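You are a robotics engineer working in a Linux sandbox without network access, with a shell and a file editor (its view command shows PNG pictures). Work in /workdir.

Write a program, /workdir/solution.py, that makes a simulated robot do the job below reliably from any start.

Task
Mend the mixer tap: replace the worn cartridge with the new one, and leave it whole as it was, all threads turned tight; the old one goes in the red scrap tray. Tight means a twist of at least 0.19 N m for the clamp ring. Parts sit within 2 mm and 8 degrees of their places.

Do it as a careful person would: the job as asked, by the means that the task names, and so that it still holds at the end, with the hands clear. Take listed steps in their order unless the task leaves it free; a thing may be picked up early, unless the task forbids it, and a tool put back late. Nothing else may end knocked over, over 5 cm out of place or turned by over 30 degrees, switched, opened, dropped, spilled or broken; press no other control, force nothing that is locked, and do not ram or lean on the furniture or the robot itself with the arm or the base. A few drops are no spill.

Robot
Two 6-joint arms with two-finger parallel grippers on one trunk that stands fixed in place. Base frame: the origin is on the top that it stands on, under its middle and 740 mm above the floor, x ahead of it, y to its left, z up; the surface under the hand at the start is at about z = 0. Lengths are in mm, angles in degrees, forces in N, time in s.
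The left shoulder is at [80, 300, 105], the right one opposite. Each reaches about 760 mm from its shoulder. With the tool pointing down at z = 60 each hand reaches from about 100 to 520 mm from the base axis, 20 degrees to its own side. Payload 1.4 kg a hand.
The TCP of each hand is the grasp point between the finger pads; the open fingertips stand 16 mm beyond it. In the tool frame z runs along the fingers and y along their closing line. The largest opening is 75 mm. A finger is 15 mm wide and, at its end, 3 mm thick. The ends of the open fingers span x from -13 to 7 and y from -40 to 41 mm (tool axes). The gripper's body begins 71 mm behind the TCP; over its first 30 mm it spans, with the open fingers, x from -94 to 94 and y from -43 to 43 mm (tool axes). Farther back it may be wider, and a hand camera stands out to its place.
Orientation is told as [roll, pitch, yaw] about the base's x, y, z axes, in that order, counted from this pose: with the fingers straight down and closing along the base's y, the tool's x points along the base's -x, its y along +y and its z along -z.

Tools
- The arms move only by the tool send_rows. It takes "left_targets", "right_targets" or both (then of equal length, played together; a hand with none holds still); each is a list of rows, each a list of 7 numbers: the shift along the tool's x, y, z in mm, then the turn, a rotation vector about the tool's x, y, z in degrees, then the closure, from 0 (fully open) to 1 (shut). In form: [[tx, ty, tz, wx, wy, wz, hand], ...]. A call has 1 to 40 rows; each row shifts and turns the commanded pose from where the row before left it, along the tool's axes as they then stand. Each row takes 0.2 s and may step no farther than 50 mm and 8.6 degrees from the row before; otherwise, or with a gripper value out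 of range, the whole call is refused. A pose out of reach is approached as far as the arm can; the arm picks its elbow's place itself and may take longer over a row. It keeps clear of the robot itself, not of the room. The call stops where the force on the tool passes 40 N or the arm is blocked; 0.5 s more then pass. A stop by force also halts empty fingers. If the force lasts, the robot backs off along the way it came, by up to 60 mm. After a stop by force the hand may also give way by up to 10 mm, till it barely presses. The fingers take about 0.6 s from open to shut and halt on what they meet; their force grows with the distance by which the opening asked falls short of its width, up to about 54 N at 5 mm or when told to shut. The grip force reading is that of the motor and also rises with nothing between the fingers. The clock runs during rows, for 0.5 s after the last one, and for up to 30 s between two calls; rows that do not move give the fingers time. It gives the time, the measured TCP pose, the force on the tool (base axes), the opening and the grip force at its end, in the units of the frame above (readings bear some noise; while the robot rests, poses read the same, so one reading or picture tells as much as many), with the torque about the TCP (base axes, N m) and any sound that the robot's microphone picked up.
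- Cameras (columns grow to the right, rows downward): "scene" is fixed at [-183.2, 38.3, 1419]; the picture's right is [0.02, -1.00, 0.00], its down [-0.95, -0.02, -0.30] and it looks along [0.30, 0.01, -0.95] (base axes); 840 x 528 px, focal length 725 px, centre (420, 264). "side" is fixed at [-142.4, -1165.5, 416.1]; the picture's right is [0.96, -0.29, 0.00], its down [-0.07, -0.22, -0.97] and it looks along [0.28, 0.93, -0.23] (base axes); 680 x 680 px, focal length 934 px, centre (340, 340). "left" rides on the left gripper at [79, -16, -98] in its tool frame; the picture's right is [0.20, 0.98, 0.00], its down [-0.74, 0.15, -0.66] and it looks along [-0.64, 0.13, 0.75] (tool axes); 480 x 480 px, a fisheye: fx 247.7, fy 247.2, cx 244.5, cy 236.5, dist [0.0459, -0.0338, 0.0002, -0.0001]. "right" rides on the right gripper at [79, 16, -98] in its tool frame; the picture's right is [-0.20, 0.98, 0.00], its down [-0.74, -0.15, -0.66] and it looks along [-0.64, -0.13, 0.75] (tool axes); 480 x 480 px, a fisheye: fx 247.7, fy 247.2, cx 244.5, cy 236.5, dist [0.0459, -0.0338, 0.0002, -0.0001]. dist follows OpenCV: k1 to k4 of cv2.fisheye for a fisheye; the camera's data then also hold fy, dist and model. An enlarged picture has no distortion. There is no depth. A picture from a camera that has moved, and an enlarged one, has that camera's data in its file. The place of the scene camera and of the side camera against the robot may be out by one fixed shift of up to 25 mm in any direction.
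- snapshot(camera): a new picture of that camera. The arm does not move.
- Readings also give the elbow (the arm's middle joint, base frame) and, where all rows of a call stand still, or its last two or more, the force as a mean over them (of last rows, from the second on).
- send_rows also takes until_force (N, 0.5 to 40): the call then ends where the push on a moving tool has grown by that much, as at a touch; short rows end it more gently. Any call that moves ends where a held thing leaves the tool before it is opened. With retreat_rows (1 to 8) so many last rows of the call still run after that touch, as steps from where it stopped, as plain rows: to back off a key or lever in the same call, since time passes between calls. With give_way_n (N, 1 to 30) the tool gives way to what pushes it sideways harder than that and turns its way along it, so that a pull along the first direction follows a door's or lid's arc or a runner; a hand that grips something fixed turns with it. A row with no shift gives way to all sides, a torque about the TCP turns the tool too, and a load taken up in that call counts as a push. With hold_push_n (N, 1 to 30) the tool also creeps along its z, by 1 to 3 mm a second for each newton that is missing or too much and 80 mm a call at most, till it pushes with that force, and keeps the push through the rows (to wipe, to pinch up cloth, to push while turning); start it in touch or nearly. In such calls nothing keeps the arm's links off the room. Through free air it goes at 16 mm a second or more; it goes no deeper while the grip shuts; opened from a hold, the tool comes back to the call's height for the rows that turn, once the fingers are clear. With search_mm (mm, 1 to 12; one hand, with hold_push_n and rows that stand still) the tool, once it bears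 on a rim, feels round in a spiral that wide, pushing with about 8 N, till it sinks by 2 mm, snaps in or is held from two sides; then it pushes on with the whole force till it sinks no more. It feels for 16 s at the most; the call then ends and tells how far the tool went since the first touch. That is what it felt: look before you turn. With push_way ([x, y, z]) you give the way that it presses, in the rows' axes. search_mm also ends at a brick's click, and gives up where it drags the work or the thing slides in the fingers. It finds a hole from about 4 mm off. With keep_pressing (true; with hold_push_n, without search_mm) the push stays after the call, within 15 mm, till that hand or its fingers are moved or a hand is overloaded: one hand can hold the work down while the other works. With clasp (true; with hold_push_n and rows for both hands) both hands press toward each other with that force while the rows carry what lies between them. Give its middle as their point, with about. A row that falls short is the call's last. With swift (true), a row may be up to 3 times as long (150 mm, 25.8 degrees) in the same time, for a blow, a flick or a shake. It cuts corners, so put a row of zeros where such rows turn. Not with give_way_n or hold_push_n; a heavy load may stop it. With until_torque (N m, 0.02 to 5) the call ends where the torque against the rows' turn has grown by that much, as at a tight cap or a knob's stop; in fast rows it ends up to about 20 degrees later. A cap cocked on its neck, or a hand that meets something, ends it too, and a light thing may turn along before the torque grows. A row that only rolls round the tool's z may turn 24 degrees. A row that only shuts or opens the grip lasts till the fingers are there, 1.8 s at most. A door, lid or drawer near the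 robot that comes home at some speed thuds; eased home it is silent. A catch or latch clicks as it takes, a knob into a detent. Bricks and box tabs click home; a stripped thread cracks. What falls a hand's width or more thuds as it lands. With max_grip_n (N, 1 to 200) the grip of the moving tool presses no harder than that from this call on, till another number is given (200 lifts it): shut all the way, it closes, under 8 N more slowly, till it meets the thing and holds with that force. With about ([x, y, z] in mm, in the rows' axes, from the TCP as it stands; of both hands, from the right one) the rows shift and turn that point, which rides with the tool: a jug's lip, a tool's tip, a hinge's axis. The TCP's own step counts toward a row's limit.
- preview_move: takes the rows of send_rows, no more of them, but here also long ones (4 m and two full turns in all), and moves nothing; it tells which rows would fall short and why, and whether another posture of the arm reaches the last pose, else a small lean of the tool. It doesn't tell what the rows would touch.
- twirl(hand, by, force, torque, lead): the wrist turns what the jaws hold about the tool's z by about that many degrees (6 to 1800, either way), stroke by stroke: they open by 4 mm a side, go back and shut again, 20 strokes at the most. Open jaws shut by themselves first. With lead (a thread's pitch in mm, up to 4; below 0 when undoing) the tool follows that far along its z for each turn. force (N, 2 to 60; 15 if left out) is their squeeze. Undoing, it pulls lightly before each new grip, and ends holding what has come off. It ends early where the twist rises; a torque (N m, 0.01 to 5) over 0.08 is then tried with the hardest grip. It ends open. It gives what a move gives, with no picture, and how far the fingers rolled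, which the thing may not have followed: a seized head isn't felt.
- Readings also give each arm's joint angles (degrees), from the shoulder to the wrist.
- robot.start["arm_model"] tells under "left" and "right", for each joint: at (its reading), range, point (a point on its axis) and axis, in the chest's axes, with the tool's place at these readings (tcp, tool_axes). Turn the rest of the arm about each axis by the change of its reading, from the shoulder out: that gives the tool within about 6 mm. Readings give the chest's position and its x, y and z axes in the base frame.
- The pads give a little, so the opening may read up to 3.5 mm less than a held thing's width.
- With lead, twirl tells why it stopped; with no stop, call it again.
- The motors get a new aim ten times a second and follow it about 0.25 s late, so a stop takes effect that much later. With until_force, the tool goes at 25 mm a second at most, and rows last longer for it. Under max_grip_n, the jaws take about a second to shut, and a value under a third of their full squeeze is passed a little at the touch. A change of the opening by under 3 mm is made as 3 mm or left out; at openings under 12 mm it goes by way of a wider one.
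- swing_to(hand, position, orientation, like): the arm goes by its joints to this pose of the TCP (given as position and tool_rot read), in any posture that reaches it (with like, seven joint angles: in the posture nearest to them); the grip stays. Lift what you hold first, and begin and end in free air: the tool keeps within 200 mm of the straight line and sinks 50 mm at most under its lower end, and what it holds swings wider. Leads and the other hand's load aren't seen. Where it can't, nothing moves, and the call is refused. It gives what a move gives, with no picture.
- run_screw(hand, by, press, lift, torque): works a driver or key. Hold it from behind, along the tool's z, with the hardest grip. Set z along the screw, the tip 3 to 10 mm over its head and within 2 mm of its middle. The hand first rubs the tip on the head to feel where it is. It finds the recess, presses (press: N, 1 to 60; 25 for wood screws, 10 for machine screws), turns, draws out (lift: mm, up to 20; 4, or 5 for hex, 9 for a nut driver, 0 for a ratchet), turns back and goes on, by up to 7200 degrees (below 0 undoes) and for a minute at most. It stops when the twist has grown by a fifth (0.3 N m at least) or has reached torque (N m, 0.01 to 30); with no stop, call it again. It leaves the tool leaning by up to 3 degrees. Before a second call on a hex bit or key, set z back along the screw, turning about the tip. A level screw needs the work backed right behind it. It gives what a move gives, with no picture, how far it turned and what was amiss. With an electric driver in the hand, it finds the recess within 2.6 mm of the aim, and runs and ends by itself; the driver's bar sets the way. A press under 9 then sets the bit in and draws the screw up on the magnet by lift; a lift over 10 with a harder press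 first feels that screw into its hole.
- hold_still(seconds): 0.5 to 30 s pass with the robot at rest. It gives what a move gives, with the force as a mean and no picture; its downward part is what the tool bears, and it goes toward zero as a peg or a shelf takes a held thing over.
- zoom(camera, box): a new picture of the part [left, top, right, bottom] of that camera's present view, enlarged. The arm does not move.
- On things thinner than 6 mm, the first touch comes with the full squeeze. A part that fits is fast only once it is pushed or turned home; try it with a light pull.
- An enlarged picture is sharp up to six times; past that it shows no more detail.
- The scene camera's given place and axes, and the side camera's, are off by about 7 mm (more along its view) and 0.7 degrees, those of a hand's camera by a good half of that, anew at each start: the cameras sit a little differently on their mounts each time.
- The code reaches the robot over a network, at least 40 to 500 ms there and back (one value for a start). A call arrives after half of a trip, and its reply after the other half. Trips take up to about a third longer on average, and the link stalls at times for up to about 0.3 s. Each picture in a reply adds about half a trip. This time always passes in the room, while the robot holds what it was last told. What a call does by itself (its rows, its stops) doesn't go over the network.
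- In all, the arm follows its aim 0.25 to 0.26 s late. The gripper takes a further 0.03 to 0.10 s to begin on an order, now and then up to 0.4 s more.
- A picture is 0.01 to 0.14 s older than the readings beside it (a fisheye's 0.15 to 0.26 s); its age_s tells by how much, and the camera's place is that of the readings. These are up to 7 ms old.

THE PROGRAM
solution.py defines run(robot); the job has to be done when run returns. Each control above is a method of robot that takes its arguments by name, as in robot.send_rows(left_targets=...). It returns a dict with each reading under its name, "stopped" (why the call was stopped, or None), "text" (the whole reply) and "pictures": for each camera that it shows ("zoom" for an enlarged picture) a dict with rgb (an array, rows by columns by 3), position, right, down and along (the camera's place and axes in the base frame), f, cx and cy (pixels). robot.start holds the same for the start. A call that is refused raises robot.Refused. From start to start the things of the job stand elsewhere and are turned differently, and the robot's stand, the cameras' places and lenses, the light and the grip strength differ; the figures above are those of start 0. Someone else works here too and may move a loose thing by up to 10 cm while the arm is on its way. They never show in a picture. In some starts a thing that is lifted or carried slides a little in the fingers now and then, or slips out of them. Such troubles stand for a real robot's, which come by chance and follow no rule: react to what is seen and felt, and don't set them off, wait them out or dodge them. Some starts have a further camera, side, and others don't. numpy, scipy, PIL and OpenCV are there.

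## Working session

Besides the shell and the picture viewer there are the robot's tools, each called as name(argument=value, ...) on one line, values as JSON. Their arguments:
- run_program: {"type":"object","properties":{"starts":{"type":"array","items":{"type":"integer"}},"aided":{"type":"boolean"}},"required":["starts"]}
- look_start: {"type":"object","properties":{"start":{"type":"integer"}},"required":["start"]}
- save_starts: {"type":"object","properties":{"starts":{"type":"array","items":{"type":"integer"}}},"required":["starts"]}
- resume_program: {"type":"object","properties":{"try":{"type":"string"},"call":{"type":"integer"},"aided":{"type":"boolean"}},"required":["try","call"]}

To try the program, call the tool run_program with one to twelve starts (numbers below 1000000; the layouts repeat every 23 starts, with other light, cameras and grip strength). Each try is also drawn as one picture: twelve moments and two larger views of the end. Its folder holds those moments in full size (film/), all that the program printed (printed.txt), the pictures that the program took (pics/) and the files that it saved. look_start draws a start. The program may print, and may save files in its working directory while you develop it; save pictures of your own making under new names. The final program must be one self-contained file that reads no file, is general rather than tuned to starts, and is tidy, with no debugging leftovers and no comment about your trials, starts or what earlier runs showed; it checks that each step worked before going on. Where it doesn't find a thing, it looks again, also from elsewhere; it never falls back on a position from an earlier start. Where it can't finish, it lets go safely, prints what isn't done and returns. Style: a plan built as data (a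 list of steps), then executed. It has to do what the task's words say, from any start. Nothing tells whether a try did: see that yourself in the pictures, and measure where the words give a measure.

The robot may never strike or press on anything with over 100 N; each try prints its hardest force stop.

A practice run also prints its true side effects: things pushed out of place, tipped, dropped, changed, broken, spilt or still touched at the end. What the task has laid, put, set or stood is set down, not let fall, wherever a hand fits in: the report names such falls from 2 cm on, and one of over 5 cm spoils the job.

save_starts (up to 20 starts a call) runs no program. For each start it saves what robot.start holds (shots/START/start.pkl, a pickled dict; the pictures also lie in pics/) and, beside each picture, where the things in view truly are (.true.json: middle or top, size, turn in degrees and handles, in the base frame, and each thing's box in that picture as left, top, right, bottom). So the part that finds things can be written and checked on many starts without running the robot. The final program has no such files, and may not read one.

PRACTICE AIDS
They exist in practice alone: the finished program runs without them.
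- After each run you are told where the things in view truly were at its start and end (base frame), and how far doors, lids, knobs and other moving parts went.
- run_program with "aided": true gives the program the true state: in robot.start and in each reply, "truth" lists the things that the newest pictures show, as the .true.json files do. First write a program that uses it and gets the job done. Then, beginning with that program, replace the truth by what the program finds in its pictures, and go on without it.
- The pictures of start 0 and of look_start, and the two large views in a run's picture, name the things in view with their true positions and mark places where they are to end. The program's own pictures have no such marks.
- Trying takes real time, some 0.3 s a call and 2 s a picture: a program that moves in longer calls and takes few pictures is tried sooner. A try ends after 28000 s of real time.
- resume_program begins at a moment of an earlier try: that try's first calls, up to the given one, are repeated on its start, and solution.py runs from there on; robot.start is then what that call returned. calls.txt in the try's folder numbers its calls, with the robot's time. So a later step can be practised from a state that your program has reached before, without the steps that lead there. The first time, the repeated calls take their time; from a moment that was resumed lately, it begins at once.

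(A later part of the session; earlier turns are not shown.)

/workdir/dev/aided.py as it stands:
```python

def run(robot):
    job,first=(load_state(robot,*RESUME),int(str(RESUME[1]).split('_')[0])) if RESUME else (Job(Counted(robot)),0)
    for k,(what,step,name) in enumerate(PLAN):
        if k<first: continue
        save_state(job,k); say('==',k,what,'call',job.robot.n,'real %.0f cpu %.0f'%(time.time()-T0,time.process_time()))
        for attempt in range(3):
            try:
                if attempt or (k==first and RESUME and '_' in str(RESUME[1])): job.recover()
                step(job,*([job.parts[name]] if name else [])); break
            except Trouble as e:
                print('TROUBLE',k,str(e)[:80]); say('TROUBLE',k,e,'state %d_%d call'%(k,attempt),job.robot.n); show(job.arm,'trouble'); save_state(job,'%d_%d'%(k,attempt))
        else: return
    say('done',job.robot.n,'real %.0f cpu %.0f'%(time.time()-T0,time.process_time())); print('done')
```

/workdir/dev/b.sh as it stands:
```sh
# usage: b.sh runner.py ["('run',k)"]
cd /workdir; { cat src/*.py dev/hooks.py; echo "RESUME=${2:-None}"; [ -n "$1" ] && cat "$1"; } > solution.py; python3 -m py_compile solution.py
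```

```bash
cd /workdir && cat runs/020_start0/log.txt | cut -c1-330 | grep -v "^push" | head -150
```

```text
== 0 find the tap call 0 real 0 cpu 0
      TRUE 1 mixer tap body [ 343. -104.   58.  -99.    0.]
      TRUE 1 new cartridge [ 141. -197.   30.  145.    0.]
      TRUE 1 dome cover [ 370. -108.  113.  -99.    0.]
      TRUE 1 tap lever [ 343. -104.  146.  -99.    0.]
      TRUE 1 red scrap tray [ 331. -265.   22.   91.    0.]
  #1 hunt tap merit 0.67 0.88 n 702 moved [ 0.5 -0.1 -5.4 -0.1 -0.3  3.5]
located tap [364.7 -82.1   8. ] 171.54654190083176 0.0
== 1 calibrate the arm at the tap call 2 real 24 cpu 14
travel [364.7 -82.1 223. ] 12 level 0 spare 0
  #2 fingers 0.92 n 156 moved [ 2.6  1.3 -1.6  0.2  0.2 -0. ]
  #3 hunt tap merit 0.65 0.80 n 332 moved [-0.6  6.8 11.9  5.3 -3.3 -1.6]
  #4 tap 0.87 n 1145 moved [-0.7 -0.3  0.7 -0.  -0.   0.1]
offsets [-0.   0.   0.2  5.6  2.1 -1.1] [23.3  7.  -7.1] [ 373.2 -106.9    8. ] 0.09506219167826657
travel [ 373.2 -106.9  203. ] 13 level 0 spare 5
  #5 tap 0.85 n 1030 moved [ 2.  -1.2 -0.4  0.1  0.2 -0.1]
offsets [-0.  -0.3 -0.1  6.2  1.5 -3.2] [24.8  6.9 -9.9] [ 373.3 -108.8    8. ] 0.7024971164092051
travel [ 373.3 -108.8  203. ] 18 level 0 spare 2
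  #6 tap 0.89 n 1219 moved [-0.4  0.   0.1 -0.3 -0.1  0. ]
offsets [-0.  -0.5 -0.2  6.4  1.3 -3.4] [ 25.4   6.6 -11. ] [ 372.8 -109.1    8. ] 1.207794371413741
travel [ 372.8 -109.1  203. ] 17 level 0 spare 2
  #7 tap 0.85 n 1171 moved [ 0.8 -1.5 -0.5 -0.4 -0.3 -0.5]
offsets [-0.  -0.2 -0.2  6.2  1.6 -2.3] [24.5  6.6 -9.8] [ 373.1 -108.9    8. ] 1.5514290962798896
== 2 find the board, the tray and the new cartridge call 17 real 62 cpu 16
travel [ 315.4 -142.6  310. ] 7 level 0 spare 19
travel [  86.1 -598.9  310. ] 25 level 0 spare 116
  #8 hunt tap merit 0.88 0.89 n 702 moved [ 4.3  0.8 -5.3 -0.1 -0.3  0.1]
  #9 hunt board merit 0.72 0.84 n 168 moved [ 2.5  0.2  5.1  0.4 -0.9  0.7]
located board [ 337.9 -121.1    0. ] 0.6600582209470176 0.0
  #10 hunt scrap tray merit 0.57 0.75 n 226 moved [  5.6  -3.4 -12.2  -0.1   0.1  -4.4]
located scrap tray [ 336.5 -272.7    8. ] 91.62431074329511 0.0
  #11 hunt new cartridge merit 0.49 0.00 n 1 moved [0. 0. 0. 0. 0. 0.]
  #12 hunt new cartridge merit 0.41 0.00 n 0 moved [0. 0. 0. 0. 0. 0.]
  #13 hunt new cartridge merit 0.49 0.00 n 1 moved [0. 0. 0. 0. 0. 0.]
  #14 hunt new cartridge merit 0.42 0.36 n 519 moved [-3.1  2.6  9.4 -0.2  0.1 -1.9]
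  #15 hunt new cartridge merit 0.41 0.00 n 0 moved [0. 0. 0. 0. 0. 0.]
  #16 hunt new cartridge merit 0.49 0.00 n 0 moved [0. 0. 0. 0. 0. 0.]
  #17 hunt new cartridge merit 0.47 0.00 n 0 moved [0. 0. 0. 0. 0. 0.]
  #18 hunt new cartridge merit 0.79 0.83 n 529 moved [ 1.5 -0.6 -7.5 -0.3 -0.3  3. ]
located new cartridge [ 145.6 -199.6    0. ] 3.024231407360413 8.537736462515939e-07
== 3 take the lever off call 37 real 102 cpu 22
grip lever ease 13.3 tilt 20 off -22
travel [ 366. -110.  192.] 31 level 0 spare 3
  #19 tap 0.91 n 581 moved [-0.6  0.9 -0.4 -0.   0.   0. ]
  #20 lever on tap 0.90 n 478 moved [-0.1  0.   0.5 -0.   0.2 -0.2]
  #21 tap 0.91 n 503 moved [-0.1  0.5  0.7  0.  -0.1  0. ]
  #22 lever on tap 0.86 n 482 moved [ 0.   0.  -0.   0.  -0.   0.1]
at grip [-0.4  0.7  2.7  0.2 -0.4 -0. ]
gripped | t 95.3 [ 365.3 -108.5  148.4] F [0.2 0.5 0.6] T [-0.01, 0.0, -0.02] w 28.5 54.3 
      call 48 send_rows None ['heard: pop']
lifted | t 98.6 [ 364.2 -109.8  195.2] F [-2.1 -1.5 -2.2] T [0.04, 0.01, -0.01] w 28.5 54.4  heard: pop
      TRUE 49 clamp ring [ 370. -108.  111.  -99.    0.]
      TRUE 49 tap lever [ 341. -104.  192.  -99.    2.]
      TRUE 49 worn cartridge [ 370. -108.  116.  -99.    0.]
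  #23 lever in hand 0.81 n 235 moved [ 0.7 -0.1 -0.9  0.2 -1.5  0.7]
travel [227.6   6.2  46.8] 21 level 150 spare 3
      TRUE 51 tap lever [209. -10.  42. -47.   1.]
  #24 lever in hand 0.74 n 237 moved [ 0.9  1.4 -0.8  0.7 -0.4 -0.8]
      call 53 send_rows stopped in row 7 (right hand): the force on the tool changed by as much as was asked; the commanded pose now lies on the row's line, as far along as the tool got []
down 1.0 | t 112.0 [228.9   4.1  28.7] F [ 0.6 -0.3 -0.2] T [0.01, 0.0, -0.01] w 28.5 54.5 stopped in row 7 (right hand): the force on the tool changed by as much as was asked; the commanded pose now lies on the row's line, as far along as the tool got
      TRUE 57 tap lever [209. -11.  23. -46.   0.]
  #25 lever on table 0.85 n 428 moved [-1.2 -1.3  1.3  0.2  0.1  0. ]
== 4 take the dome cover off call 58 real 162 cpu 24
grip dome cover ease 13.8 tilt 20 off 5
travel [ 366.6 -111.7  182.3] 19 level 180 spare 1
  #26 tap 0.81 n 582 moved [ 0.9 -1.8 -0.5  0.1 -0.  -0.3]
  #27 dome cover on tap 0.86 n 572 moved [ 0.1  0.  -0.  -0.1 -0.1 -0. ]
  #28 tap 0.81 n 491 moved [-0.   0.8  0.4 -0.1  0.2  0.1]
  #29 dome cover on tap 0.87 n 557 moved [-0.8 -0.5  0.3  0.1  0.   0. ]
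at grip [ 0.1  0.6  3.3  0.5 -0.3  0.1]
gripped | t 139.0 [ 366.2 -113.3  115.4] F [-0.4 -0.2 -0.4] T [-0.16, -0.19, -0.07] w 50.1 53.6 
      call 69 send_rows None ['heard: pop']
lifted | t 143.1 [ 365.8 -114.2  178.7] F [-3.6 -0.1 -2. ] T [0.0, 0.0, -0.05] w 50.1 53.9  heard: pop
      TRUE 70 dome cover [ 369. -108.  177.  -99.    1.]
  #30 dome cover in hand 0.74 n 404 moved [ 1.   0.6 -0.8  0.2 -0.3  0. ]
travel [ 436.8 -343.7   47.6] 22 level 180 spare 3
      TRUE 72 dome cover [ 445. -344.   47. -141.    1.]
  #31 dome cover in hand 0.74 n 407 moved [ 0.   0.   0.   0.1 -0.1 -0. ]
      call 74 send_rows stopped in row 9 (right hand): the force on the tool changed by as much as was asked; the commanded pose now lies on the row's line, as far along as the tool got []
down -2.1 | t 157.2 [ 439.5 -343.1   25.4] F [ 1.6 -0.3  0.9] T [-0.03, 0.03, -0.02] w 50.1 54.3 stopped in row 9 (right hand): the force on the tool changed by as much as was asked; the commanded pose now lies on the row's line, as far along as the tool got
      TRUE 78 dome cover [ 448. -345.   25. -142.    0.]
  #32 dome cover on table 0.82 n 677 moved [ 0.6  0.2  0.8 -0.3  0.7 -0.1]
== 5 unscrew the clamp ring call 79 real 233 cpu 26
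travel [ 367.2 -112.2  184.2] 21 level 180 spare 4
  #33 tap 0.84 n 779 moved [-0.7  0.7 -0.2 -0.  -0.2  0.1]
  #34 clamp ring on tap 0.85 n 470 moved [ 0.2  0.1 -0.3 -0.   0.  -0. ]
  #35 tap 0.84 n 675 moved [ 1.5 -1.   0.2  0.3  0.2 -0. ]
  #36 clamp ring on tap 0.90 n 485 moved [-0.3 -0.1  0.5  0.1 -0.1  0. ]
on ring | t 187.7 [ 370.5 -104.5  119.5] F [ 0.1  1.7 -0.8] T [0.03, -0.01, 0.07] w 42.6 54.2 
undone z 90.46 rise 3.3 | t 192.8 [ 375.4 -112.   122.7] F [ 0.9  1.  -0.8] T [0.09, -0.84, -0.07] w 42.6 53.5 
  #37 tap 0.83 n 668 moved [-0.1 -0.2  0.1  0.   0.  -0.1]
  #38 clamp ring on tap 0.89 n 487 moved [-0.1 -0.  -0.1  0.1 -0.1  0. ]
on ring | t 207.0 [ 370.6 -104.7  119.3] F [-0.1  0.7  0.5] T [0.11, -0.12, -0.01] w 42.6 54.3 
undone z 91.13 rise 3.7 | t 212.1 [ 376.3 -112.3  122.9] F [ 0.8  1.8 -3.6] T [0.16, -0.81, -0.07] w 42.9 54.1 
  #39 tap 0.84 n 664 moved [ 0.3  0.2  0.   0.  -0.   0.1]
  #40 clamp ring on tap 0.91 n 484 moved [-0.1 -0.  -0.   0.1 -0.1  0. ]
on ring | t 226.2 [ 370.4 -104.   120.7] F [ 0.1 -1.1  0.7] T [0.17, -0.16, -0.04] w 42.6 53.9 
undone z 91.84 rise 3.1 | t 231.4 [ 375.7 -112.5  123.7] F [-2.9 -3.  -5.3] T [0.3, -0.89, -0.02] w 42.6 53.7 
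  #41 tap 0.82 n 662 moved [ 0.4 -0.2 -0.2 -0.1 -0.  -0. ]
  #42 clamp ring on tap 0.89 n 486 moved [-0.1 -0.1 -0.1  0.  -0.1 -0. ]
on ring | t 246.2 [ 370.5 -103.5  121.8] F [0.8 1.4 0.2] T [-0.15, 0.16, 0.07] w 42.3 54.1 
undone z 92.47 rise 3.6 | t 251.2 [ 377.4 -113.6  125.4] F [-0.2  2.4 -4.4] T [0.14, -0.89, -0.1] w 42.3 53.6 
  #43 tap 0.84 n 657 moved [0.1 0.1 0.1 0.  0.  0. ]
  #44 clamp ring on tap 0.88 n 488 moved [-0.1 -0.  -0.1  0.  -0.  -0. ]
on ring | t 265.6 [ 371.  -103.9  122.5] F [1.2 0.9 0.4] T [-0.02, 0.0, 0.06] w 42.6 53.9 
undone z 93.13 rise 3.0 | t 270.7 [ 377.  -113.5  125.4] F [-1.  -0.3 -0.8] T [0.21, -0.91, -0.07] w 42.3 52.6 
  #45 tap 0.81 n 630 moved [ 0.1  0.1  0.   0.1 -0.   0. ]
  #46 clamp ring on tap 0.88 n 494 moved [-0.1 -0.  -0.1  0.  -0.   0. ]
on ring | t 284.8 [ 370.6 -103.4  121.8] F [-0.4  0.1  0.1] T [0.07, -0.23, 0.01] w 42.6 53.9 
undone z 93.79 rise 3.3 | t 289.9 [ 377.3 -113.3  125.2] F [-1.3 -0.1 -2.8] T [0.16, -0.96, -0.05] w 42.6 52.9 
      TRUE 135 clamp ring [ 371. -108.  115.  149.    0.]
  #47 tap 0.80 n 607 moved [ 0.1  0.2  0.1  0.   0.  -0.1]
  #48 clamp ring on tap 0.85 n 504 moved [-0.  -0.1 -0.2  0.  -0.   0. ]
on ring | t 304.5 [ 370.8 -103.4  123.6] F [-0.7  0.2  0. ] T [0.04, -0.1, 0.01] w 42.9 53.5 
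undone z 94.38 rise 3.4 | t 309.6 [ 377.3 -113.6  127. ] F [0.2 2.1 0.1] T [0.12, -0.92, -0.12] w 42.9 53.5 
  #49 tap 0.75 n 590 moved [ 0.6 -0.6 -0.2  0.1 -0.   0.5]
  #50 clamp ring on tap 0.83 n 512 moved [-0.4  0.5  0.4 -0.1 -0.   0. ]
on ring | t 324.1 [ 371.1 -103.6  123.8] F [0.5 0.9 0.6] T [0.11, -0.08, 0.01] w 42.9 53.6 
undone z 95.52 rise 3.4 | t 329.2 [ 377.2 -112.9  127.2] F [ 0.1 -0.3 -3.1] T [0.38, -0.93, -0.06] w 42.9 54.3 
  #51 tap 0.80 n 579 moved [ 0.1  0.7  0.2 -0.1  0.  -0.4]
  #52 clamp ring on tap 0.88 n 510 moved [-0.  -0.  -0.3  0.  -0.   0. ]
on ring | t 343.2 [ 371.  -102.4  124.9] F [0.2 0.1 0.5] T [0.0, 0.04, -0.01] w 42.6 53.5 
undone z 95.74 rise 8.7 | t 348.3 [ 377.3 -111.2  133.6] F [ 2.9  1.  -0.7] T [0.0, 0.0, 0.0] w 42.3 53.2 
  #53 tap 0.81 n 642 moved [-0.9  0.1  0.1 -0.2  0.  -0.2]
  #54 clamp ring on tap 0.88 n 515 moved [ 0.1 -0.1  0.3 -0.   0.1 -0. ]
== 6 take the clamp ring off call 161 real 578 cpu 32
grip clamp ring ease 13.8 tilt 20 off 5
travel [ 369.1 -112.8  182.4] 3 level 0 spare 5
  #55 tap 0.83 n 679 moved [-0.2  0.2 -0.4 -0.  -0.3  0.1]
  #56 clamp ring on tap 0.90 n 505 moved [ 0.1  0.1 -0.   0.  -0.  -0. ]
  #57 tap 0.86 n 632 moved [ 0.3  0.2  0.3 -0.   0.  -0.1]
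  #58 clamp ring on tap 0.90 n 474 moved [ 0.  -0.   0.1  0.  -0.1 -0. ]
at grip [ 1.  -3.2  3.   0.6 -0.4 -0.1]
gripped | t 376.1 [ 369.8 -111.3  123.5] F [ 0.3 -0.5 -0.6] T [-0.07, -0.07, -0.03] w 42.6 53.6 
lifted | t 379.8 [ 368.  -111.8  177.8] F [-3.  -1.5 -3.7] T [0.04, -0.03, -0.01] w 42.6 53.8 
      TRUE 173 clamp ring [ 369. -107.  172.  -74.    1.]
  #59 clamp ring in hand 0.85 n 320 moved [-0.1  0.3 -0.5  0.1 -0.3  0. ]
travel [346.6  84.2  47.4] 27 level 150 spare 3
      TRUE 175 clamp ring [345.  86.  26. -57.   2.]
  #60 clamp ring in hand 0.90 n 321 moved [ 0. -0. -0. -0. -0.  0.]
      call 177 send_rows stopped in row 4 (right hand): the force on the tool changed by as much as was asked; the commanded pose now lies on the row's line, as far along as the tool got []
down 3.3 | t 393.6 [346.2  85.2  30.8] F [ 0.1 -0.9  0.8] T [0.04, -0.01, 0.0] w 42.6 53.8 stopped in row 4 (right hand): the force on the tool changed by as much as was asked; the commanded pose now lies on the row's line, as far along as the tool got
      call 178 send_rows stopped in row 3 (right hand): the force on the tool changed by as much as was asked; the commanded pose now lies on the row's line, as far along as the tool got []
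down 3.4 | t 395.1 [346.1  85.1  30.9] F [-0.4 -1.4  0.7] T [0.04, -0.03, -0.01] w 42.6 54.0 stopped in row 3 (right hand): the force on the tool changed by as much as was asked; the commanded pose now lies on the row's line, as far along as the tool got
      call 179 send_rows stopped in row 6 (right hand): the force on the tool changed by as much as was asked; the commanded pose now lies on the row's line, as far along as the tool got []
down 3.0 | t 397.1 [345.8  84.9  30.4] F [-1.4 -2.7 -0.7] T [0.06, 0.02, 0.0] w 42.6 53.5 stopped in row 6 (right hand): the force on the tool changed by as much as was asked; the commanded pose now lies on the row's line, as far along as the tool got
      TRUE 183 clamp ring [346.  87.  21. -57.   0.]
  #61 clamp ring on table 0.89 n 574 moved [-0.2  0.4  0.7  0.6 -0.4 -0. ]
== 7 put the worn cartridge in the scrap tray call 184 real 651 cpu 34
grip worn cartridge ease 12.6 tilt 20 off -40
```

```bash
cd /workdir && wc -l src/*.py dev/aided.py dev/b.sh && ls runs/020_start0 | head -80 && grep -n "^==\|TROUBLE" runs/020_start0/log.txt
```

```text
   80 src/10_geometry.py
  132 src/20_shapes.py
   80 src/25_parts.py
  232 src/30_fit.py
  252 src/40_arm.py
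  151 src/50_bench.py
  165 src/55_look.py
  341 src/60_job.py
   14 dev/aided.py
    2 dev/b.sh
 1449 total
calls.txt
film
film.png
fit001.jpg
fit002.jpg
fit003.jpg
fit004.jpg
fit005.jpg
fit006.jpg
fit007.jpg
fit008.jpg
fit009.jpg
fit010.jpg
fit011.jpg
fit012.jpg
fit013.jpg
fit014.jpg
fit015.jpg
fit016.jpg
fit017.jpg
fit018.jpg
fit019.jpg
fit020.jpg
fit021.jpg
fit022.jpg
fit023.jpg
fit024.jpg
fit025.jpg
fit026.jpg
fit027.jpg
fit028.jpg
fit029.jpg
fit030.jpg
fit031.jpg
fit032.jpg
fit033.jpg
fit034.jpg
fit035.jpg
fit036.jpg
fit037.jpg
fit038.jpg
fit039.jpg
fit040.jpg
fit041.jpg
fit042.jpg
fit043.jpg
fit044.jpg
fit045.jpg
fit046.jpg
fit047.jpg
fit048.jpg
fit049.jpg
fit050.jpg
fit051.jpg
fit052.jpg
fit053.jpg
fit054.jpg
fit055.jpg
fit056.jpg
fit057.jpg
fit058.jpg
fit059.jpg
fit060.jpg
fit061.jpg
fit062.jpg
fit063.jpg
fit064.jpg
fit065.jpg
fit066.jpg
fit067.jpg
fit068.jpg
fit069.jpg
fit070.jpg
fit071.jpg
fit072.jpg
fit073.jpg
fit074.jpg
fit075.jpg
fit076.jpg
fit077.jpg
1:== 0 find the tap call 0 real 0 cpu 0
9:== 1 calibrate the arm at the tap call 2 real 24 cpu 14
24:== 2 find the board, the tray and the new cartridge call 17 real 62 cpu 16
41:== 3 take the lever off call 37 real 102 cpu 22
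63:== 4 take the dome cover off call 58 real 162 cpu 24
83:== 5 unscrew the clamp ring call 79 real 233 cpu 26
126:== 6 take the clamp ring off call 161 real 578 cpu 32
149:== 7 put the worn cartridge in the scrap tray call 184 real 651 cpu 34
171:== 8 put the new cartridge in call 208 real 720 cpu 36
227:TROUBLE 8 the new cartridge does not sit in its place state 8_0 call 263
275:TROUBLE 8 the new cartridge does not sit in its place state 8_1 call 311
328:TROUBLE 8 the new cartridge does not sit in its place state 8_2 call 365
```

```bash
cd /workdir && cat src/10_geometry.py src/20_shapes.py src/25_parts.py
```

```text
from dataclasses import dataclass
from functools import cached_property

import cv2
import numpy as np
from scipy.optimize import least_squares
from scipy.spatial.transform import Rotation

# ---------------------------------------------------------------- poses

X, Y, Z = np.eye(3)


def unit(v):
    return v / (np.linalg.norm(v, axis=-1, keepdims=True) + 1e-12)


def turn(rotvec):
    return Rotation.from_rotvec(rotvec, degrees=True).as_matrix()


def rotvec(matrix):
    return Rotation.from_matrix(matrix).as_rotvec(degrees=True)


def wrap(angle, period=360.0):
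    return (angle + period / 2) % period - period / 2


def bearing(v):
    return float(np.degrees(np.arctan2(v[1], v[0])))


def heading(angle):
    return np.array([np.cos(np.radians(angle)), np.sin(np.radians(angle)), 0.0])


class Pose:
    """A rigid placement: p in mm and R as a matrix."""

    def __init__(self, p=(0, 0, 0), R=None):
        self.p = np.array(p, float)
        self.R = np.eye(3) if R is None else np.array(R, float)

    def __mul__(self, other):
        return Pose(self.R @ other.p + self.p, self.R @ other.R)

    def __call__(self, points):
        return np.asarray(points, float) @ self.R.T + self.p

    @property
    def inv(self):
        return Pose(-self.R.T @ self.p, self.R.T)

    @property
    def yaw(self):
        return bearing(self.R[:, 0])

    @property
    def lean(self):
        return float(np.degrees(np.arccos(np.clip(self.R[2, 2], -1, 1))))

    def shifted(self, by):
        return Pose(self.p + by, self.R)

    def nudged(self, twist):
        return Pose(self.p + twist[:3], turn(twist[3:]) @ self.R)

    def twist_to(self, other):
        return np.r_[other.p - self.p, rotvec(other.R @ self.R.T)]


def upright(p, yaw=0.0):
    return Pose(p, turn(Z * yaw))


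def raised(z, yaw=0.0):
    return upright(Z * z, yaw)


# ---------------------------------------------------------------- shapes and their outlines

def stroke(a, b, pitch):
    """Points and tangents along a straight edge."""
    n = max(2, int(np.linalg.norm(b - a) / pitch))
    return a + np.outer((np.arange(n) + 0.5) / n, b - a), np.tile(unit(b - a), (n, 1))


class Solid:
    """A shape placed by at, within the box from low to high of its own frame."""
    SAMPLES = np.linspace(0.02, 0.98, 14) ** 1.5

    def __init__(self, at, low, high):
        self.at, self.back, self.low, self.high = at, at.inv, np.array(low, float), np.array(high, float)

    def hides(self, points, eye, margin):
        """Which points it hides from the eye, when grown by a margin."""
        points = self.back(points)
        way = unit(self.back(eye) - points) + 1e-9
        ends = np.array([self.low - margin - points, self.high + margin - points]) / way
        enter, leave = np.maximum(ends.min(axis=0).max(axis=1), 0.6), ends.max(axis=0).min(axis=1)
        met = leave > enter
        if met.any():
            steps = enter[met, None] + (leave - enter)[met, None] * self.SAMPLES
            met[met] = self.holds(points[met, None] + way[met, None] * steps[..., None], margin).any(axis=1)
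        return met


class Lathe(Solid):
    """A turned solid: outer and inner are (radius, height) profiles from the bottom up."""

    def __init__(self, outer, inner=(), lines=(), plain=(), at=Pose()):
        self.outer, self.inner = np.array(outer, float), np.array(inner, float)
        self.circles = [c for c in (*outer, *inner, *lines) if c not in plain]
        r = self.outer[:, 0].max()
        super().__init__(at, (-r, -r, outer[0][1]), (r, r, outer[-1][1]))

    def edges(self, eye, pitch):
        eye, found = self.back(eye), []
        for r, z in self.circles:
            n = max(20, int(2 * np.pi * r / pitch))
            a = np.arange(n) * 2 * np.pi / n
            found.append((np.c_[r * np.cos(a), r * np.sin(a), np.full(n, z)], np.c_[-np.sin(a), np.cos(a), 0 * a]))
        for (r0, z0), (r1, z1) in zip(self.outer, self.outer[1:]):
            if z1 - z0 < 1.5:
                continue
            c = (r0 + (r1 - r0) / (z1 - z0) * (eye[2] - z0)) / (np.hypot(eye[0], eye[1]) + 1e-9)
            for side in (-1, 1) if abs(c) < 1 else ():
                out = heading(bearing(eye) + side * np.degrees(np.arccos(c)))
                found.append(stroke(out * r0 + Z * z0, out * r1 + Z * z1, pitch))
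        return [(self.at(p), t @ self.at.R.T) for p, t in found]

    def holds(self, points, margin):
        r, z = np.hypot(points[..., 0], points[..., 1]), points[..., 2]
        inside = r < np.interp(z, self.outer[:, 1], self.outer[:, 0]) + margin
        if len(self.inner):
            inside &= r > np.interp(z, self.inner[:, 1], self.inner[:, 0]) - margin
        return inside


class Box(Solid):
    """A box with rounded edges; creases tells whether edges inside its outline show."""

    def __init__(self, size, at, rounding, creases=True):
        self.half, self.rounding, self.creases = np.array(size) / 2, rounding, creases
        super().__init__(at, -self.half, self.half)

    def edges(self, eye, pitch):
        eye, core, found = self.back(eye), self.half - self.rounding, []
        for along, u, v in ((X, Y, Z), (Y, Z, X), (Z, X, Y)):
            for n1, n2 in ((u, v), (u, -v), (-u, v), (-u, -v)):
                mid = (n1 + n2) * core
                a, b = (eye - mid) @ n1, (eye - mid) @ n2
                if a * b < 0:
                    out = unit(n1 * abs(b) + n2 * abs(a))
                elif a > 0 and self.creases:
                    out = unit(n1 + n2)
                else:
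                    continue
                mid = mid + out * self.rounding
                found.append(stroke(mid - along * core, mid + along * core, pitch))
        return [(self.at(p), t @ self.at.R.T) for p, t in found]

    def holds(self, points, margin):
        beyond = np.abs(points) - (self.half - self.rounding)
        return np.linalg.norm(np.maximum(beyond, 0), axis=-1) < self.rounding + margin


class Finger(Solid):
    """A gripper finger in the tool frame; sections are (z, far x, near x, inner y, outer y) from root to tip."""

    def __init__(self, sections, side, width):
        self.sections, self.side, self.pad = np.array(sections, float), side, width / 2
        z, far, near, face, back = self.sections.T
        ys = sorted(side * (self.pad + y) for y in (face.min(), back.max()))
        super().__init__(Pose(), (far.min(), ys[0], z.min()), (near.max(), ys[1], z.max()))

    def edges(self, eye, pitch):
        z, far, near, face, back = self.sections[1:].T
        inner = np.c_[far, self.side * (self.pad + face), z]
        outer = np.c_[near, self.side * (self.pad + back), z]
        corners = [*inner, np.r_[near[-1], inner[-1, 1:]], *outer[::-1]]
        return [stroke(a, b, pitch) for a, b in zip(corners, corners[1:])]

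    def holds(self, points, margin):
        x, y, z = points[..., 0], points[..., 1] * self.side - self.pad, points[..., 2]
        far, near, face, back = (np.interp(z, self.sections[:, 0], self.sections[:, k]) for k in (1, 2, 3, 4))
        return (x > far - margin) & (x < near + margin) & (y > face - margin) & (y < back + margin) & (margin > 0)


def rod(a, b, radius):
    a, b = np.array(a, float), np.array(b, float)
    length, way = np.linalg.norm(b - a), unit(b - a)
    ends = [(radius, 0), (radius, length)]
    return Lathe(ends, plain=ends, at=Pose(a, np.c_[np.cross(Y, way), Y, way]))


class Placed:
    """Shapes set at a pose."""

    def __init__(self, shapes, at):
        self.shapes, self.at, self.back = shapes, at, at.inv

    def edges(self, eye, pitch):
        eye = self.back(eye)
        return [(self.at(p), t @ self.at.R.T) for s in self.shapes for p, t in s.edges(eye, pitch)]

    def hides(self, points, eye, margin):
        points, eye = self.back(points), self.back(eye)
        return np.any([shape.hides(points, eye, margin) for shape in self.shapes], axis=0)


# ---------------------------------------------------------------- the parts (mm; z up from each part's foot)
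# The tap's x runs along its spout, the lever's along its blade, a cartridge's along the slot in its foot.

def dot(y):
    return Lathe([(2.95, -0.01), (2.95, 0)], plain=[(2.95, -0.01)], at=Pose((0, y, 24.2)))


BOARD_TOP = 8.0
BODY = [Box((123.8, 150, 24.3), raised(12.15), 4.5, creases=False),
        Lathe([(28, 24.3), (28, 26.5), (25.5, 29), (25.6, 86.7), (25.35, 88.3), (18.07, 88.31), (18.07, 99.15), (17.25, 100)],
              inner=[(0, 78), (16.1, 78.01), (16.1, 100)], plain=[(0, 78), (16.1, 78.01), (18.07, 88.31)]),
        rod((20, 0, 51.8), (85, 0, 63.5), 10.1),
        Box((26.8, 3.7, 8), raised(78), 0.3, creases=False)]
CARTRIDGE = [Lathe([(14.15, 0), (14.5, 4.7), (14.53, 33.05), (13.5, 34.1), (10.05, 34.11), (10.05, 42.1), (9, 43.1)],
                   lines=[(14.53, 6.9), (14.53, 9.95), (14.53, 24), (14.53, 30)]),
             Box((9.08, 9.08, 20), raised(50.1), 1.2)]
RING = [Lathe([(21.77, 0), (21.77, 25.3), (21.4, 25.8)], inner=[(18.3, 0), (18.3, 21.8), (11.04, 21.81), (11.04, 25.8)],
              plain=[(18.3, 21.8), (11.04, 21.81)])]
DOME = [Lathe([(25.5, 0), (25.5, 30), (22.5, 33)], inner=[(23, 0), (23, 30), (12, 30.01), (12, 33)], plain=[(23, 30)])]
LEVER = [Lathe([(15, 0), (15, 21.5), (12.5, 24.15)]),
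         Box((60, 14, 5), Pose((39.6, 0, 23.5), turn(Y * -8)), 1.0, creases=False), dot(5), dot(-5)]
FINGER = [(-71, -50, 5.5, 1.8, 35), (-30, -48.1, 5.3, 1.8, 15.7), (-10.1, -31, 5.1, 0.95, 7.6), (16.6, -8.1, 5.1, -0.15, 2.7)]
TRAY = [Box((110, 90, 28), raised(14), 2.0, creases=False)]
BOARD = [Box((300, 560, BOARD_TOP), raised(BOARD_TOP / 2), 0.5, creases=False)]
RED, BLUE = 0, 2
ANY_WAY = tuple(range(0, 360, 15))


def fingers(width):
    return [Finger(FINGER, side, width) for side in (1, -1)]


def all_round(pose, step=8.0, span=360):
    return [raised(0, yaw) * pose for yaw in np.arange(0, span, step)]


@dataclass(eq=False)
class Thing:
    name: str
    shapes: list
    radius: float
    height: float
    rests: list          # the poses in which it can rest on a level top
    place: str = "lost"  # "tap", "hand", "table" or "lost"
    pose: Pose = None    # in the frame of its place; of a lost thing, where it was last
    colour: int = None   # the colour channel that marks it


@dataclass(eq=False)
class Part(Thing):
    seat: float = 0.0    # height of its foot in the whole tap
    mouth: float = 0.0   # height of its foot where it first meets a close fit
    entry: float = 0.0   # height of its foot where it is clear of the rest of the tap
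    pinch: float = 0.0   # where the fingers hold it, above its foot
    width: float = 0.0   # its width there
    facings: tuple = (0,)    # its own bearings along which the fingers may point
    spins: tuple = ANY_WAY   # turns that leave it as it was
    blade: float = 0.0   # how far it stands out along its x

    def balls(self):
        """Balls (x, y, z, radius) that cover it."""
        stack = [(0, 0, z, self.radius) for z in np.linspace(12, self.height - 12, 3)]
        return np.array(stack + [(x, 0, self.height, 9) for x in np.arange(20, self.blade, 15)])


def tap_parts():
    cartridge = dict(shapes=CARTRIDGE, radius=15, height=60, rests=[Pose()], seat=78, mouth=100, entry=100,
                     pinch=55, width=9, facings=(0, 90, 180, 270), spins=(0, 180))
    parts = {
        "worn": Part("worn cartridge", **cartridge),
        "ring": Part("clamp ring", RING, 22, 26, [Pose()], seat=90.3, mouth=100, entry=138, pinch=14, width=43.5),
        "dome": Part("dome cover", DOME, 26, 33, [Pose()], seat=88.3, mouth=116, entry=138, pinch=14, width=51),
        "lever": Part("lever", LEVER, 15, 26, all_round(Pose()), seat=122, mouth=138, entry=138, pinch=12.5, width=30,
                      facings=(162, 171, 180, 189, 198), spins=(0,), blade=70),
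    }
    for part in parts.values():
        part.place, part.pose = "tap", raised(part.seat)
    return {**parts, "new": Part("new cartridge", **cartridge, colour=BLUE)}
```

```bash
cd /workdir && cat src/60_job.py
```

```text
# ---------------------------------------------------------------- handling the parts

THREAD_PITCH = 1.5
RING_LOOSE = 96.0   # height of the clamp ring's foot when it rests on the thread
TIGHT = 0.45        # N m at the wrist, which includes the wrist's own friction
PUSH_HOME = 31.0


class Handler(Lookout):
    def ease(self, poses, posts):
        """How well the arm can take up these poses: far from joint ends and things, and not much turned."""
        arm, balls = self.arm, self.arm.balls()
        spare = min(min(arm.margin(pose), room(balls_at(pose, balls), posts).min()) for pose in poses)
        turned = abs(wrap(bearing(poses[0].R[:, 1]) - 90 - arm.azimuth(poses[0].p)))
        return min(spare, 14) - turned / 30

    def placings(self, pose, spins, grip, rise, posts):
        """The like placings of a part as (ease, pose) for a grip, the easiest first."""
        natural = self.arm.azimuth(pose.p) - bearing((pose * grip).R[:, 1]) + 90
        poses = [pose * raised(0, spin) for spin in spins if abs(wrap(spin - natural)) < 112]
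        rated = [(self.ease([p * grip, (p * grip).shifted(Z * rise)], posts), p) for p in poses]
        return sorted(rated, key=lambda pair: -pair[0]) or [(-99, pose)]

    def tap_placing(self, part, grip):
        rise = part.entry + 12 - part.seat
        return self.placings(self.tap * raised(part.seat), part.spins, grip, rise, self.posts(self.body))[0]

    def choose_grip(self, part, for_tap):
        """The hand's pose in the part's frame that is easiest here and, if asked, at the tap; None if none will do."""
        pose, rated = self.world(part), []
        posts = self.posts(self.body if part.place == "tap" else part)
        rise = max(45, part.entry + 12 - part.seat) if part.place == "tap" else 35
        for facing in part.facings:
            for tilt in (20, 28, 36, 10, 0):
                grip = pinching(Z * part.pinch, attitude(facing, tilt))
                limit = self.tap_placing(part, grip)[0] if for_tap else 99
                rated += [(min(ease, limit) - abs(tilt - 20) / 6, placing, grip)
                          for ease, placing in self.placings(pose, part.spins, grip, rise, posts)]
        for ease, placing, grip in sorted(rated, key=lambda entry: -entry[0])[:12]:
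            if ease > -5 and self.arm.reaches((placing * grip).shifted(Z * rise), (placing * grip).shifted(-Z * 4)):
                say("grip", part.name, "ease %.1f" % ease, "tilt %.0f" % (180 - grip.lean), "off %.0f" % wrap(bearing((placing * grip).R[:, 1]) - 90 - self.arm.azimuth(pose.p)))  # DEV
                self.put(part, part.place, placing)
                return grip
        return None

    def see(self, part):
        """Look at a part before taking it; tells whether it is about as it was thought to be."""
        before = self.world(part)
        if part.place == "tap":
            self.see_on_tap(part)
        else:
            self.see_on_table(part)
        return (np.abs(before.twist_to(self.world(part))) < 10).all()

    def pick(self, part, for_tap):
        """Take a part from the tap or the table; tells whether there was a grip for it."""
        arm, on_tap = self.arm, part.place == "tap"
        arm.grip(min(FULL_OPENING, part.width + 32))
        rise = (self.tap_top() - part.pose.p[2] if on_tap else part.height) - part.pinch + 28
        for _ in range(3):
            grip = self.choose_grip(part, for_tap)
            if grip is None:
                return False
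            self.travel((self.world(part) * grip).shifted(Z * rise))
            if self.see(part):
                break
        self.go((self.world(part) * grip).shifted(Z * (rise - 4)), shake=True)
        self.go((self.world(part) * grip).shifted(Z * 3), until_force=12)
        need(self.see(part), f"the {part.name} has shifted")
        self.go(self.world(part) * grip, shake=True)
        say("at grip", arm.tool.twist_to(self.world(part) * grip))  # DEV
        arm.grip(0)
        show(arm, "gripped")  # DEV
        need(self.grips(part), f"the fingers missed the {part.name}")
        lift = max(45, part.entry + 12 - part.pose.p[2]) if on_tap else 28
        self.put(part, "hand", self.world(part))
        self.go(arm.goal.shifted(Z * lift), pace=4)
        show(arm, "lifted")  # DEV
        need(arm.goal.p[2] - arm.tool.p[2] < 14, f"the {part.name} does not come off")
        self.see_in_hand(part)
        return True

    def hold(self, part, for_tap=False):
        """Have a part in the hand; for the tap, by way of a handier spot if need be."""
        self.locate(part)
        if part.place != "hand" and not self.pick(part, for_tap):
            need(for_tap, f"the {part.name} is out of reach")
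            self.lay_aside(part)
            need(self.pick(part, for_tap), f"no grip on the {part.name} suits the tap")

    def free_spot(self, part):
        """An upright pose on the board where the held part and the hand have room."""
        arm, posts, load, rated = self.arm, self.posts(), self.load(), []
        for x in range(-105, 106, 15):
            for y in range(-225, 226, 15):
                point = self.board.pose((x, y, BOARD_TOP))
                spot = upright(point, arm.azimuth(point) + 90 - bearing(part.pose.inv.R[:, 1]))
                spare = room(balls_at(spot * part.pose.inv, load), posts).min()
                reach = np.linalg.norm(point - arm.joints.foot)
                rated.append((min(spare, 45) - np.linalg.norm(point - self.tap.p) / 12 - abs(reach - 290) / 12, spot))
        for _, spot in sorted(rated, key=lambda pair: -pair[0])[:60]:
            if arm.margin(spot * part.pose.inv) > 8 and arm.reaches((spot * part.pose.inv).shifted(-Z * 12)):
                return spot
        raise Trouble("the board has no free spot")

    def release(self, part):
        self.arm.grip(part.width + 20)
        if not self.arm.aim_known:
            self.arm.reset_aim()

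    def set_down(self, part, spot):
        """Lower the held part onto a spot under it until it touches, and let go."""
        arm = self.arm
        self.go((spot * part.pose.inv).shifted(Z * 9), shake=True)
        for force in (4, 7, 10):
            touched = arm.line(arm.goal.shifted(-Z * 24), pace=2.5, until_force=force)
            above = self.world(part).p[2] - spot.p[2]
            show(arm, "down %.1f" % above)  # DEV
            if above < 3:
                break
        need(touched and above < 7 and self.grips(part), f"the {part.name} did not come down on its spot")
        self.put(part, "table", self.world(part))
        self.release(part)
        self.go(arm.goal.shifted(Z * (part.height - part.pinch + 24)))
        self.see_on_table(part)

    def lay_aside(self, part):
        self.hold(part)
        spot = self.free_spot(part)
        self.travel((spot * part.pose.inv).shifted(Z * 20))
        self.see_in_hand(part)
        self.set_down(part, spot)

    def align(self, part, height, spin):
        """Bring the held part over the tap, with its foot at a height."""
        for _ in range(5):
            self.see_in_hand(part, self.see_tap(focus=height + 5, radius=48))
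            goal = self.tap * raised(height, spin)
            miss = self.world(part).twist_to(goal)
            say("align", height, miss)  # DEV
            if np.linalg.norm(miss[:2]) < 0.7 and abs(miss[2]) < 3 and np.linalg.norm(miss[3:]) < 1.2:
                return
            goal = goal * part.pose.inv
            if np.abs(miss).max() < 3:
                goal = self.arm.goal.nudged(0.7 * self.arm.tool.twist_to(goal))
            self.go(goal, shake=True)
        need(np.linalg.norm(miss[:2]) < 2.5, f"the {part.name} does not line up with the tap")

    def press(self, force, lowest):
        """Push straight down with a force, giving way sideways, and ease off again."""
        arm = self.arm
        rest = arm.reading("wrist_force").clip(-2, 2)
        for _ in range(40):
            felt = arm.reading("wrist_force") - rest
            if felt[2] > force or arm.tool.p[2] < lowest:
                break
            give = 0.4 * (felt[:2] - felt[:2].clip(-2, 2))
            self.go(arm.goal.shifted(np.r_[give, -np.clip((force - felt[2]) / 3, 2, 5)]), pace=2)
            show(arm, "push %s" % (self.tap.inv * arm.tool).p)  # DEV
        self.go(arm.tool, pace=5)

    # ---- the thread

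    def ring_grip(self, ring, offset):
        return pinching(self.tap(Z * (ring.pose.p[2] + ring.pinch)), attitude(self.arm.azimuth(self.tap.p) + offset, 0))

    def over_ring(self):
        return pinching(self.tap(Z * 168), attitude(self.arm.azimuth(self.tap.p), 20))

    def roll(self, by, rise=0.0, **options):
        """Turn the hand about the tap's axis, counterclockwise from above."""
        axis, n = upright(self.tap(Z * 105)), int(1 + abs(by) / 8)
        start = axis.inv * self.arm.goal
        return self.arm.follow([axis * raised(rise * min(1, 3 * k / n), by * k / n) * start for k in range(1, n + 1)], **options)

    def roll_to(self, offset):
        now = wrap(bearing(self.arm.goal.R[:, 1]) - 90 - self.arm.azimuth(self.tap.p))
        stopped = self.roll(offset - now)
        need(not stopped, stopped)

    def take_ring(self, ring, offset):
        """Shut the fingers on the ring, with the hand straight down and turned by offset."""
        arm = self.arm
        self.release(ring)
        if np.linalg.norm(arm.tool.p - self.ring_grip(ring, 0).p) > 15:
            self.travel(self.over_ring())
            self.see_on_tap(ring)
            self.go(self.over_ring(), shake=True)
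            self.go(self.ring_grip(ring, 0), until_force=12)
        self.roll_to(offset)
        self.see_on_tap(ring)
        self.go(self.ring_grip(ring, offset), shake=True)
        arm.grip(0)
        show(arm, "on ring")  # DEV
        need(self.grips(ring), "the fingers missed the clamp ring")

    def leave_ring(self, ring):
        self.release(ring)
        self.roll_to(0)
        self.see_on_tap(ring)
        self.go(self.over_ring())


# ---------------------------------------------------------------- the job

class Job(Handler):
    def find_tap(self):
        self.locate(self.body)
        self.arm = min(self.arms.values(), key=lambda arm: np.linalg.norm(self.tap.p - arm.joints.foot))

    def calibrate(self):
        """Learn where the camera sits on the hand, and the joints' offsets from several views of the tap."""
        arm = self.arm
        self.travel(Pose(self.tap(Z * 215), attitude(arm.azimuth(self.tap.p), 25)))
        view = arm.zoom(arm.tool.p, 62)
        fit = fit_pose([view], fingers(arm.width), arm.tool, doubt(arm.tool, 4.5, sway=0.35, pivot=view.eye), tries=6)
        log_fit("fingers", [view], fit, arm.tool, fit.pose)  # DEV
        need(fit.share > 0.7, "the fingers do not show clearly")
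        arm.mount = arm.mount * arm.tool.inv * fit.pose
        if not self.hunt(arm, self.body, self.tap.p, 70, [raised(0, self.tap.yaw)], sway=3):
            self.lose(self.body, "the tap does not show in the hand's camera")
        sightings, guess = [], upright((*self.tap.p[:2], BOARD_TOP + 120), self.tap.yaw)
        for tilt, roll in ((25, 0), (17, 55), (17, -55), (35, 0)):
            if sightings:
                self.travel(Pose(self.tap(Z * 195), attitude(arm.azimuth(self.tap.p), tilt) @ turn(Z * roll)))
            self.see_tap(focus=110, radius=55, shift=4, sway=2 / (1 + len(sightings)))
            sightings.append((arm.angles, arm.tool.inv * self.tap * raised(120)))
            middle, misfit = arm.learn(sightings, guess)
            self.body.pose = middle * raised(-120)
            say("offsets", arm.offsets, arm.drift, self.tap.p, misfit)  # DEV
        need(misfit < 6, "the views of the tap do not agree")

    def survey(self):
        """Match the overhead camera to the arm by the tap, and find the other things."""
        self.stow()
        tap = self.tap
        if not self.hunt(self.overhead, self.body, tap.p, 60, [raised(0, tap.yaw)]):
            self.lose(self.body, "the tap does not show from overhead")
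        self.overhead.shift += tap.p - self.tap.p
        self.body.pose = tap
        for thing in (self.board, self.tray, self.parts["new"]):
            self.locate(thing)

    def take_off(self, part):
        if part.place != "table":
            self.lay_aside(part)

    def unscrew(self, ring):
        arm = self.arm
        for _ in range(18):
            self.take_ring(ring, -82)
            level = arm.tool.p[2]
            stopped = self.roll(164, rise=10)
            show(arm, "undone z %.2f rise %.1f" % (ring.pose.p[2], arm.tool.p[2] - level))  # DEV
            need(not stopped, stopped)
            free = arm.tool.p[2] - level > 5 and ring.pose.p[2] > RING_LOOSE - 1.5
            self.go(arm.goal.shifted(-Z * (13 if free else 9)), pace=3)
            ring.pose = raised(min(RING_LOOSE, ring.pose.p[2] + THREAD_PITCH / 2))
            if free:
                return self.leave_ring(ring)
        raise Trouble("the clamp ring does not come off its thread")

    def scrap(self, part):
        self.hold(part)
        self.locate(self.tray)
        for over in (55, 45):
            spot = self.placings(self.tray.pose * raised(4), ANY_WAY, part.pose.inv, over, self.posts(self.tray))[0][1]
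            self.travel((spot * part.pose.inv).shifted(Z * over))
            if over == 55:
                self.see_on_table(self.tray)
        self.see_in_hand(part)
        self.set_down(part, spot)
        need(np.abs(self.tray.pose.inv(part.pose.p)[:2]).max() < 30, f"the {part.name} is not in the tray")

    def install(self, part):
        """Set a part on the tap and push it home; the clamp ring only as far as its thread."""
        arm, loose = self.arm, part is self.parts["ring"]
        home = RING_LOOSE if loose else part.seat
        self.hold(part, for_tap=True)
        seat = self.tap_placing(part, part.pose.inv)[1]
        spin = (self.tap.inv * seat).yaw
        self.travel((seat * part.pose.inv).shifted(Z * (part.entry + 12 - part.seat)))
        if part.mouth < part.entry:
            self.align(part, part.entry + 10, spin)
        self.align(part, part.mouth + 6, spin)
        self.press(7 if loose else PUSH_HOME, (self.tap * raised(home - 5, spin) * part.pose.inv).p[2])
        self.put(part, "tap", self.tap * raised(max(home, (self.tap.inv * self.world(part)).p[2]), spin))
        self.release(part)
        self.see_on_tap(part)
        say("seated", part.pose.p, part.pose.lean, part.pose.yaw)  # DEV
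        self.go(arm.goal.shifted(Z * (self.tap_top() - part.pose.p[2] - part.pinch + 28)))
        need(part.pose.p[2] < home + 1.2 and part.pose.lean < 4, f"the {part.name} does not sit in its place")

    def tighten(self, ring):
        arm = self.arm
        for _ in range(18):
            self.take_ring(ring, 82)
            stopped = self.roll(-160, rise=-6, until_torque=0.2)
            show(arm, "done up z %.2f yaw %.0f" % (ring.pose.p[2], bearing(arm.tool.R[:, 1])))  # DEV
            ring.pose = raised(max(ring.seat, ring.pose.p[2] - THREAD_PITCH / 2))
            for _ in range(10 if stopped else 0):
                self.roll(-2.5)
                show(arm, "twist yaw %.1f" % bearing(arm.tool.R[:, 1]))  # DEV
                if arm.reading("wrist_torque")[2] > TIGHT:
                    self.roll(3)
                    self.leave_ring(ring)
                    return need(ring.pose.p[2] < ring.seat + 1, "the clamp ring has jammed on its thread")
        raise Trouble("the clamp ring does not come tight")

    def recover(self):
        """Get the hand clear of everything, and find what has got lost."""
        arm = self.arm
        for part in self.at("hand"):
            if not self.grips(part):
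                self.put(part, "lost", self.world(part))
        if not self.at("hand"):
            arm.grip(min(FULL_OPENING, arm.width + 20))
        arm.reset_aim()
        if arm.tool.p[2] < 190:
            arm.line(arm.lifted(arm.goal, min(190, arm.tool.p[2] + 70)), pace=6)
        self.locate(self.body)


PLAN = [
    ("find the tap", Job.find_tap, None),
    ("calibrate the arm at the tap", Job.calibrate, None),
    ("find the board, the tray and the new cartridge", Job.survey, None),
    ("take the lever off", Job.take_off, "lever"),
    ("take the dome cover off", Job.take_off, "dome"),
    ("unscrew the clamp ring", Job.unscrew, "ring"),
    ("take the clamp ring off", Job.take_off, "ring"),
    ("put the worn cartridge in the scrap tray", Job.scrap, "worn"),
    ("put the new cartridge in", Job.install, "new"),
    ("set the clamp ring on", Job.install, "ring"),
    ("tighten the clamp ring", Job.tighten, "ring"),
    ("put the dome cover on", Job.install, "dome"),
    ("put the lever on", Job.install, "lever"),
    ("clear the hand away", Job.stow, None),
]
```

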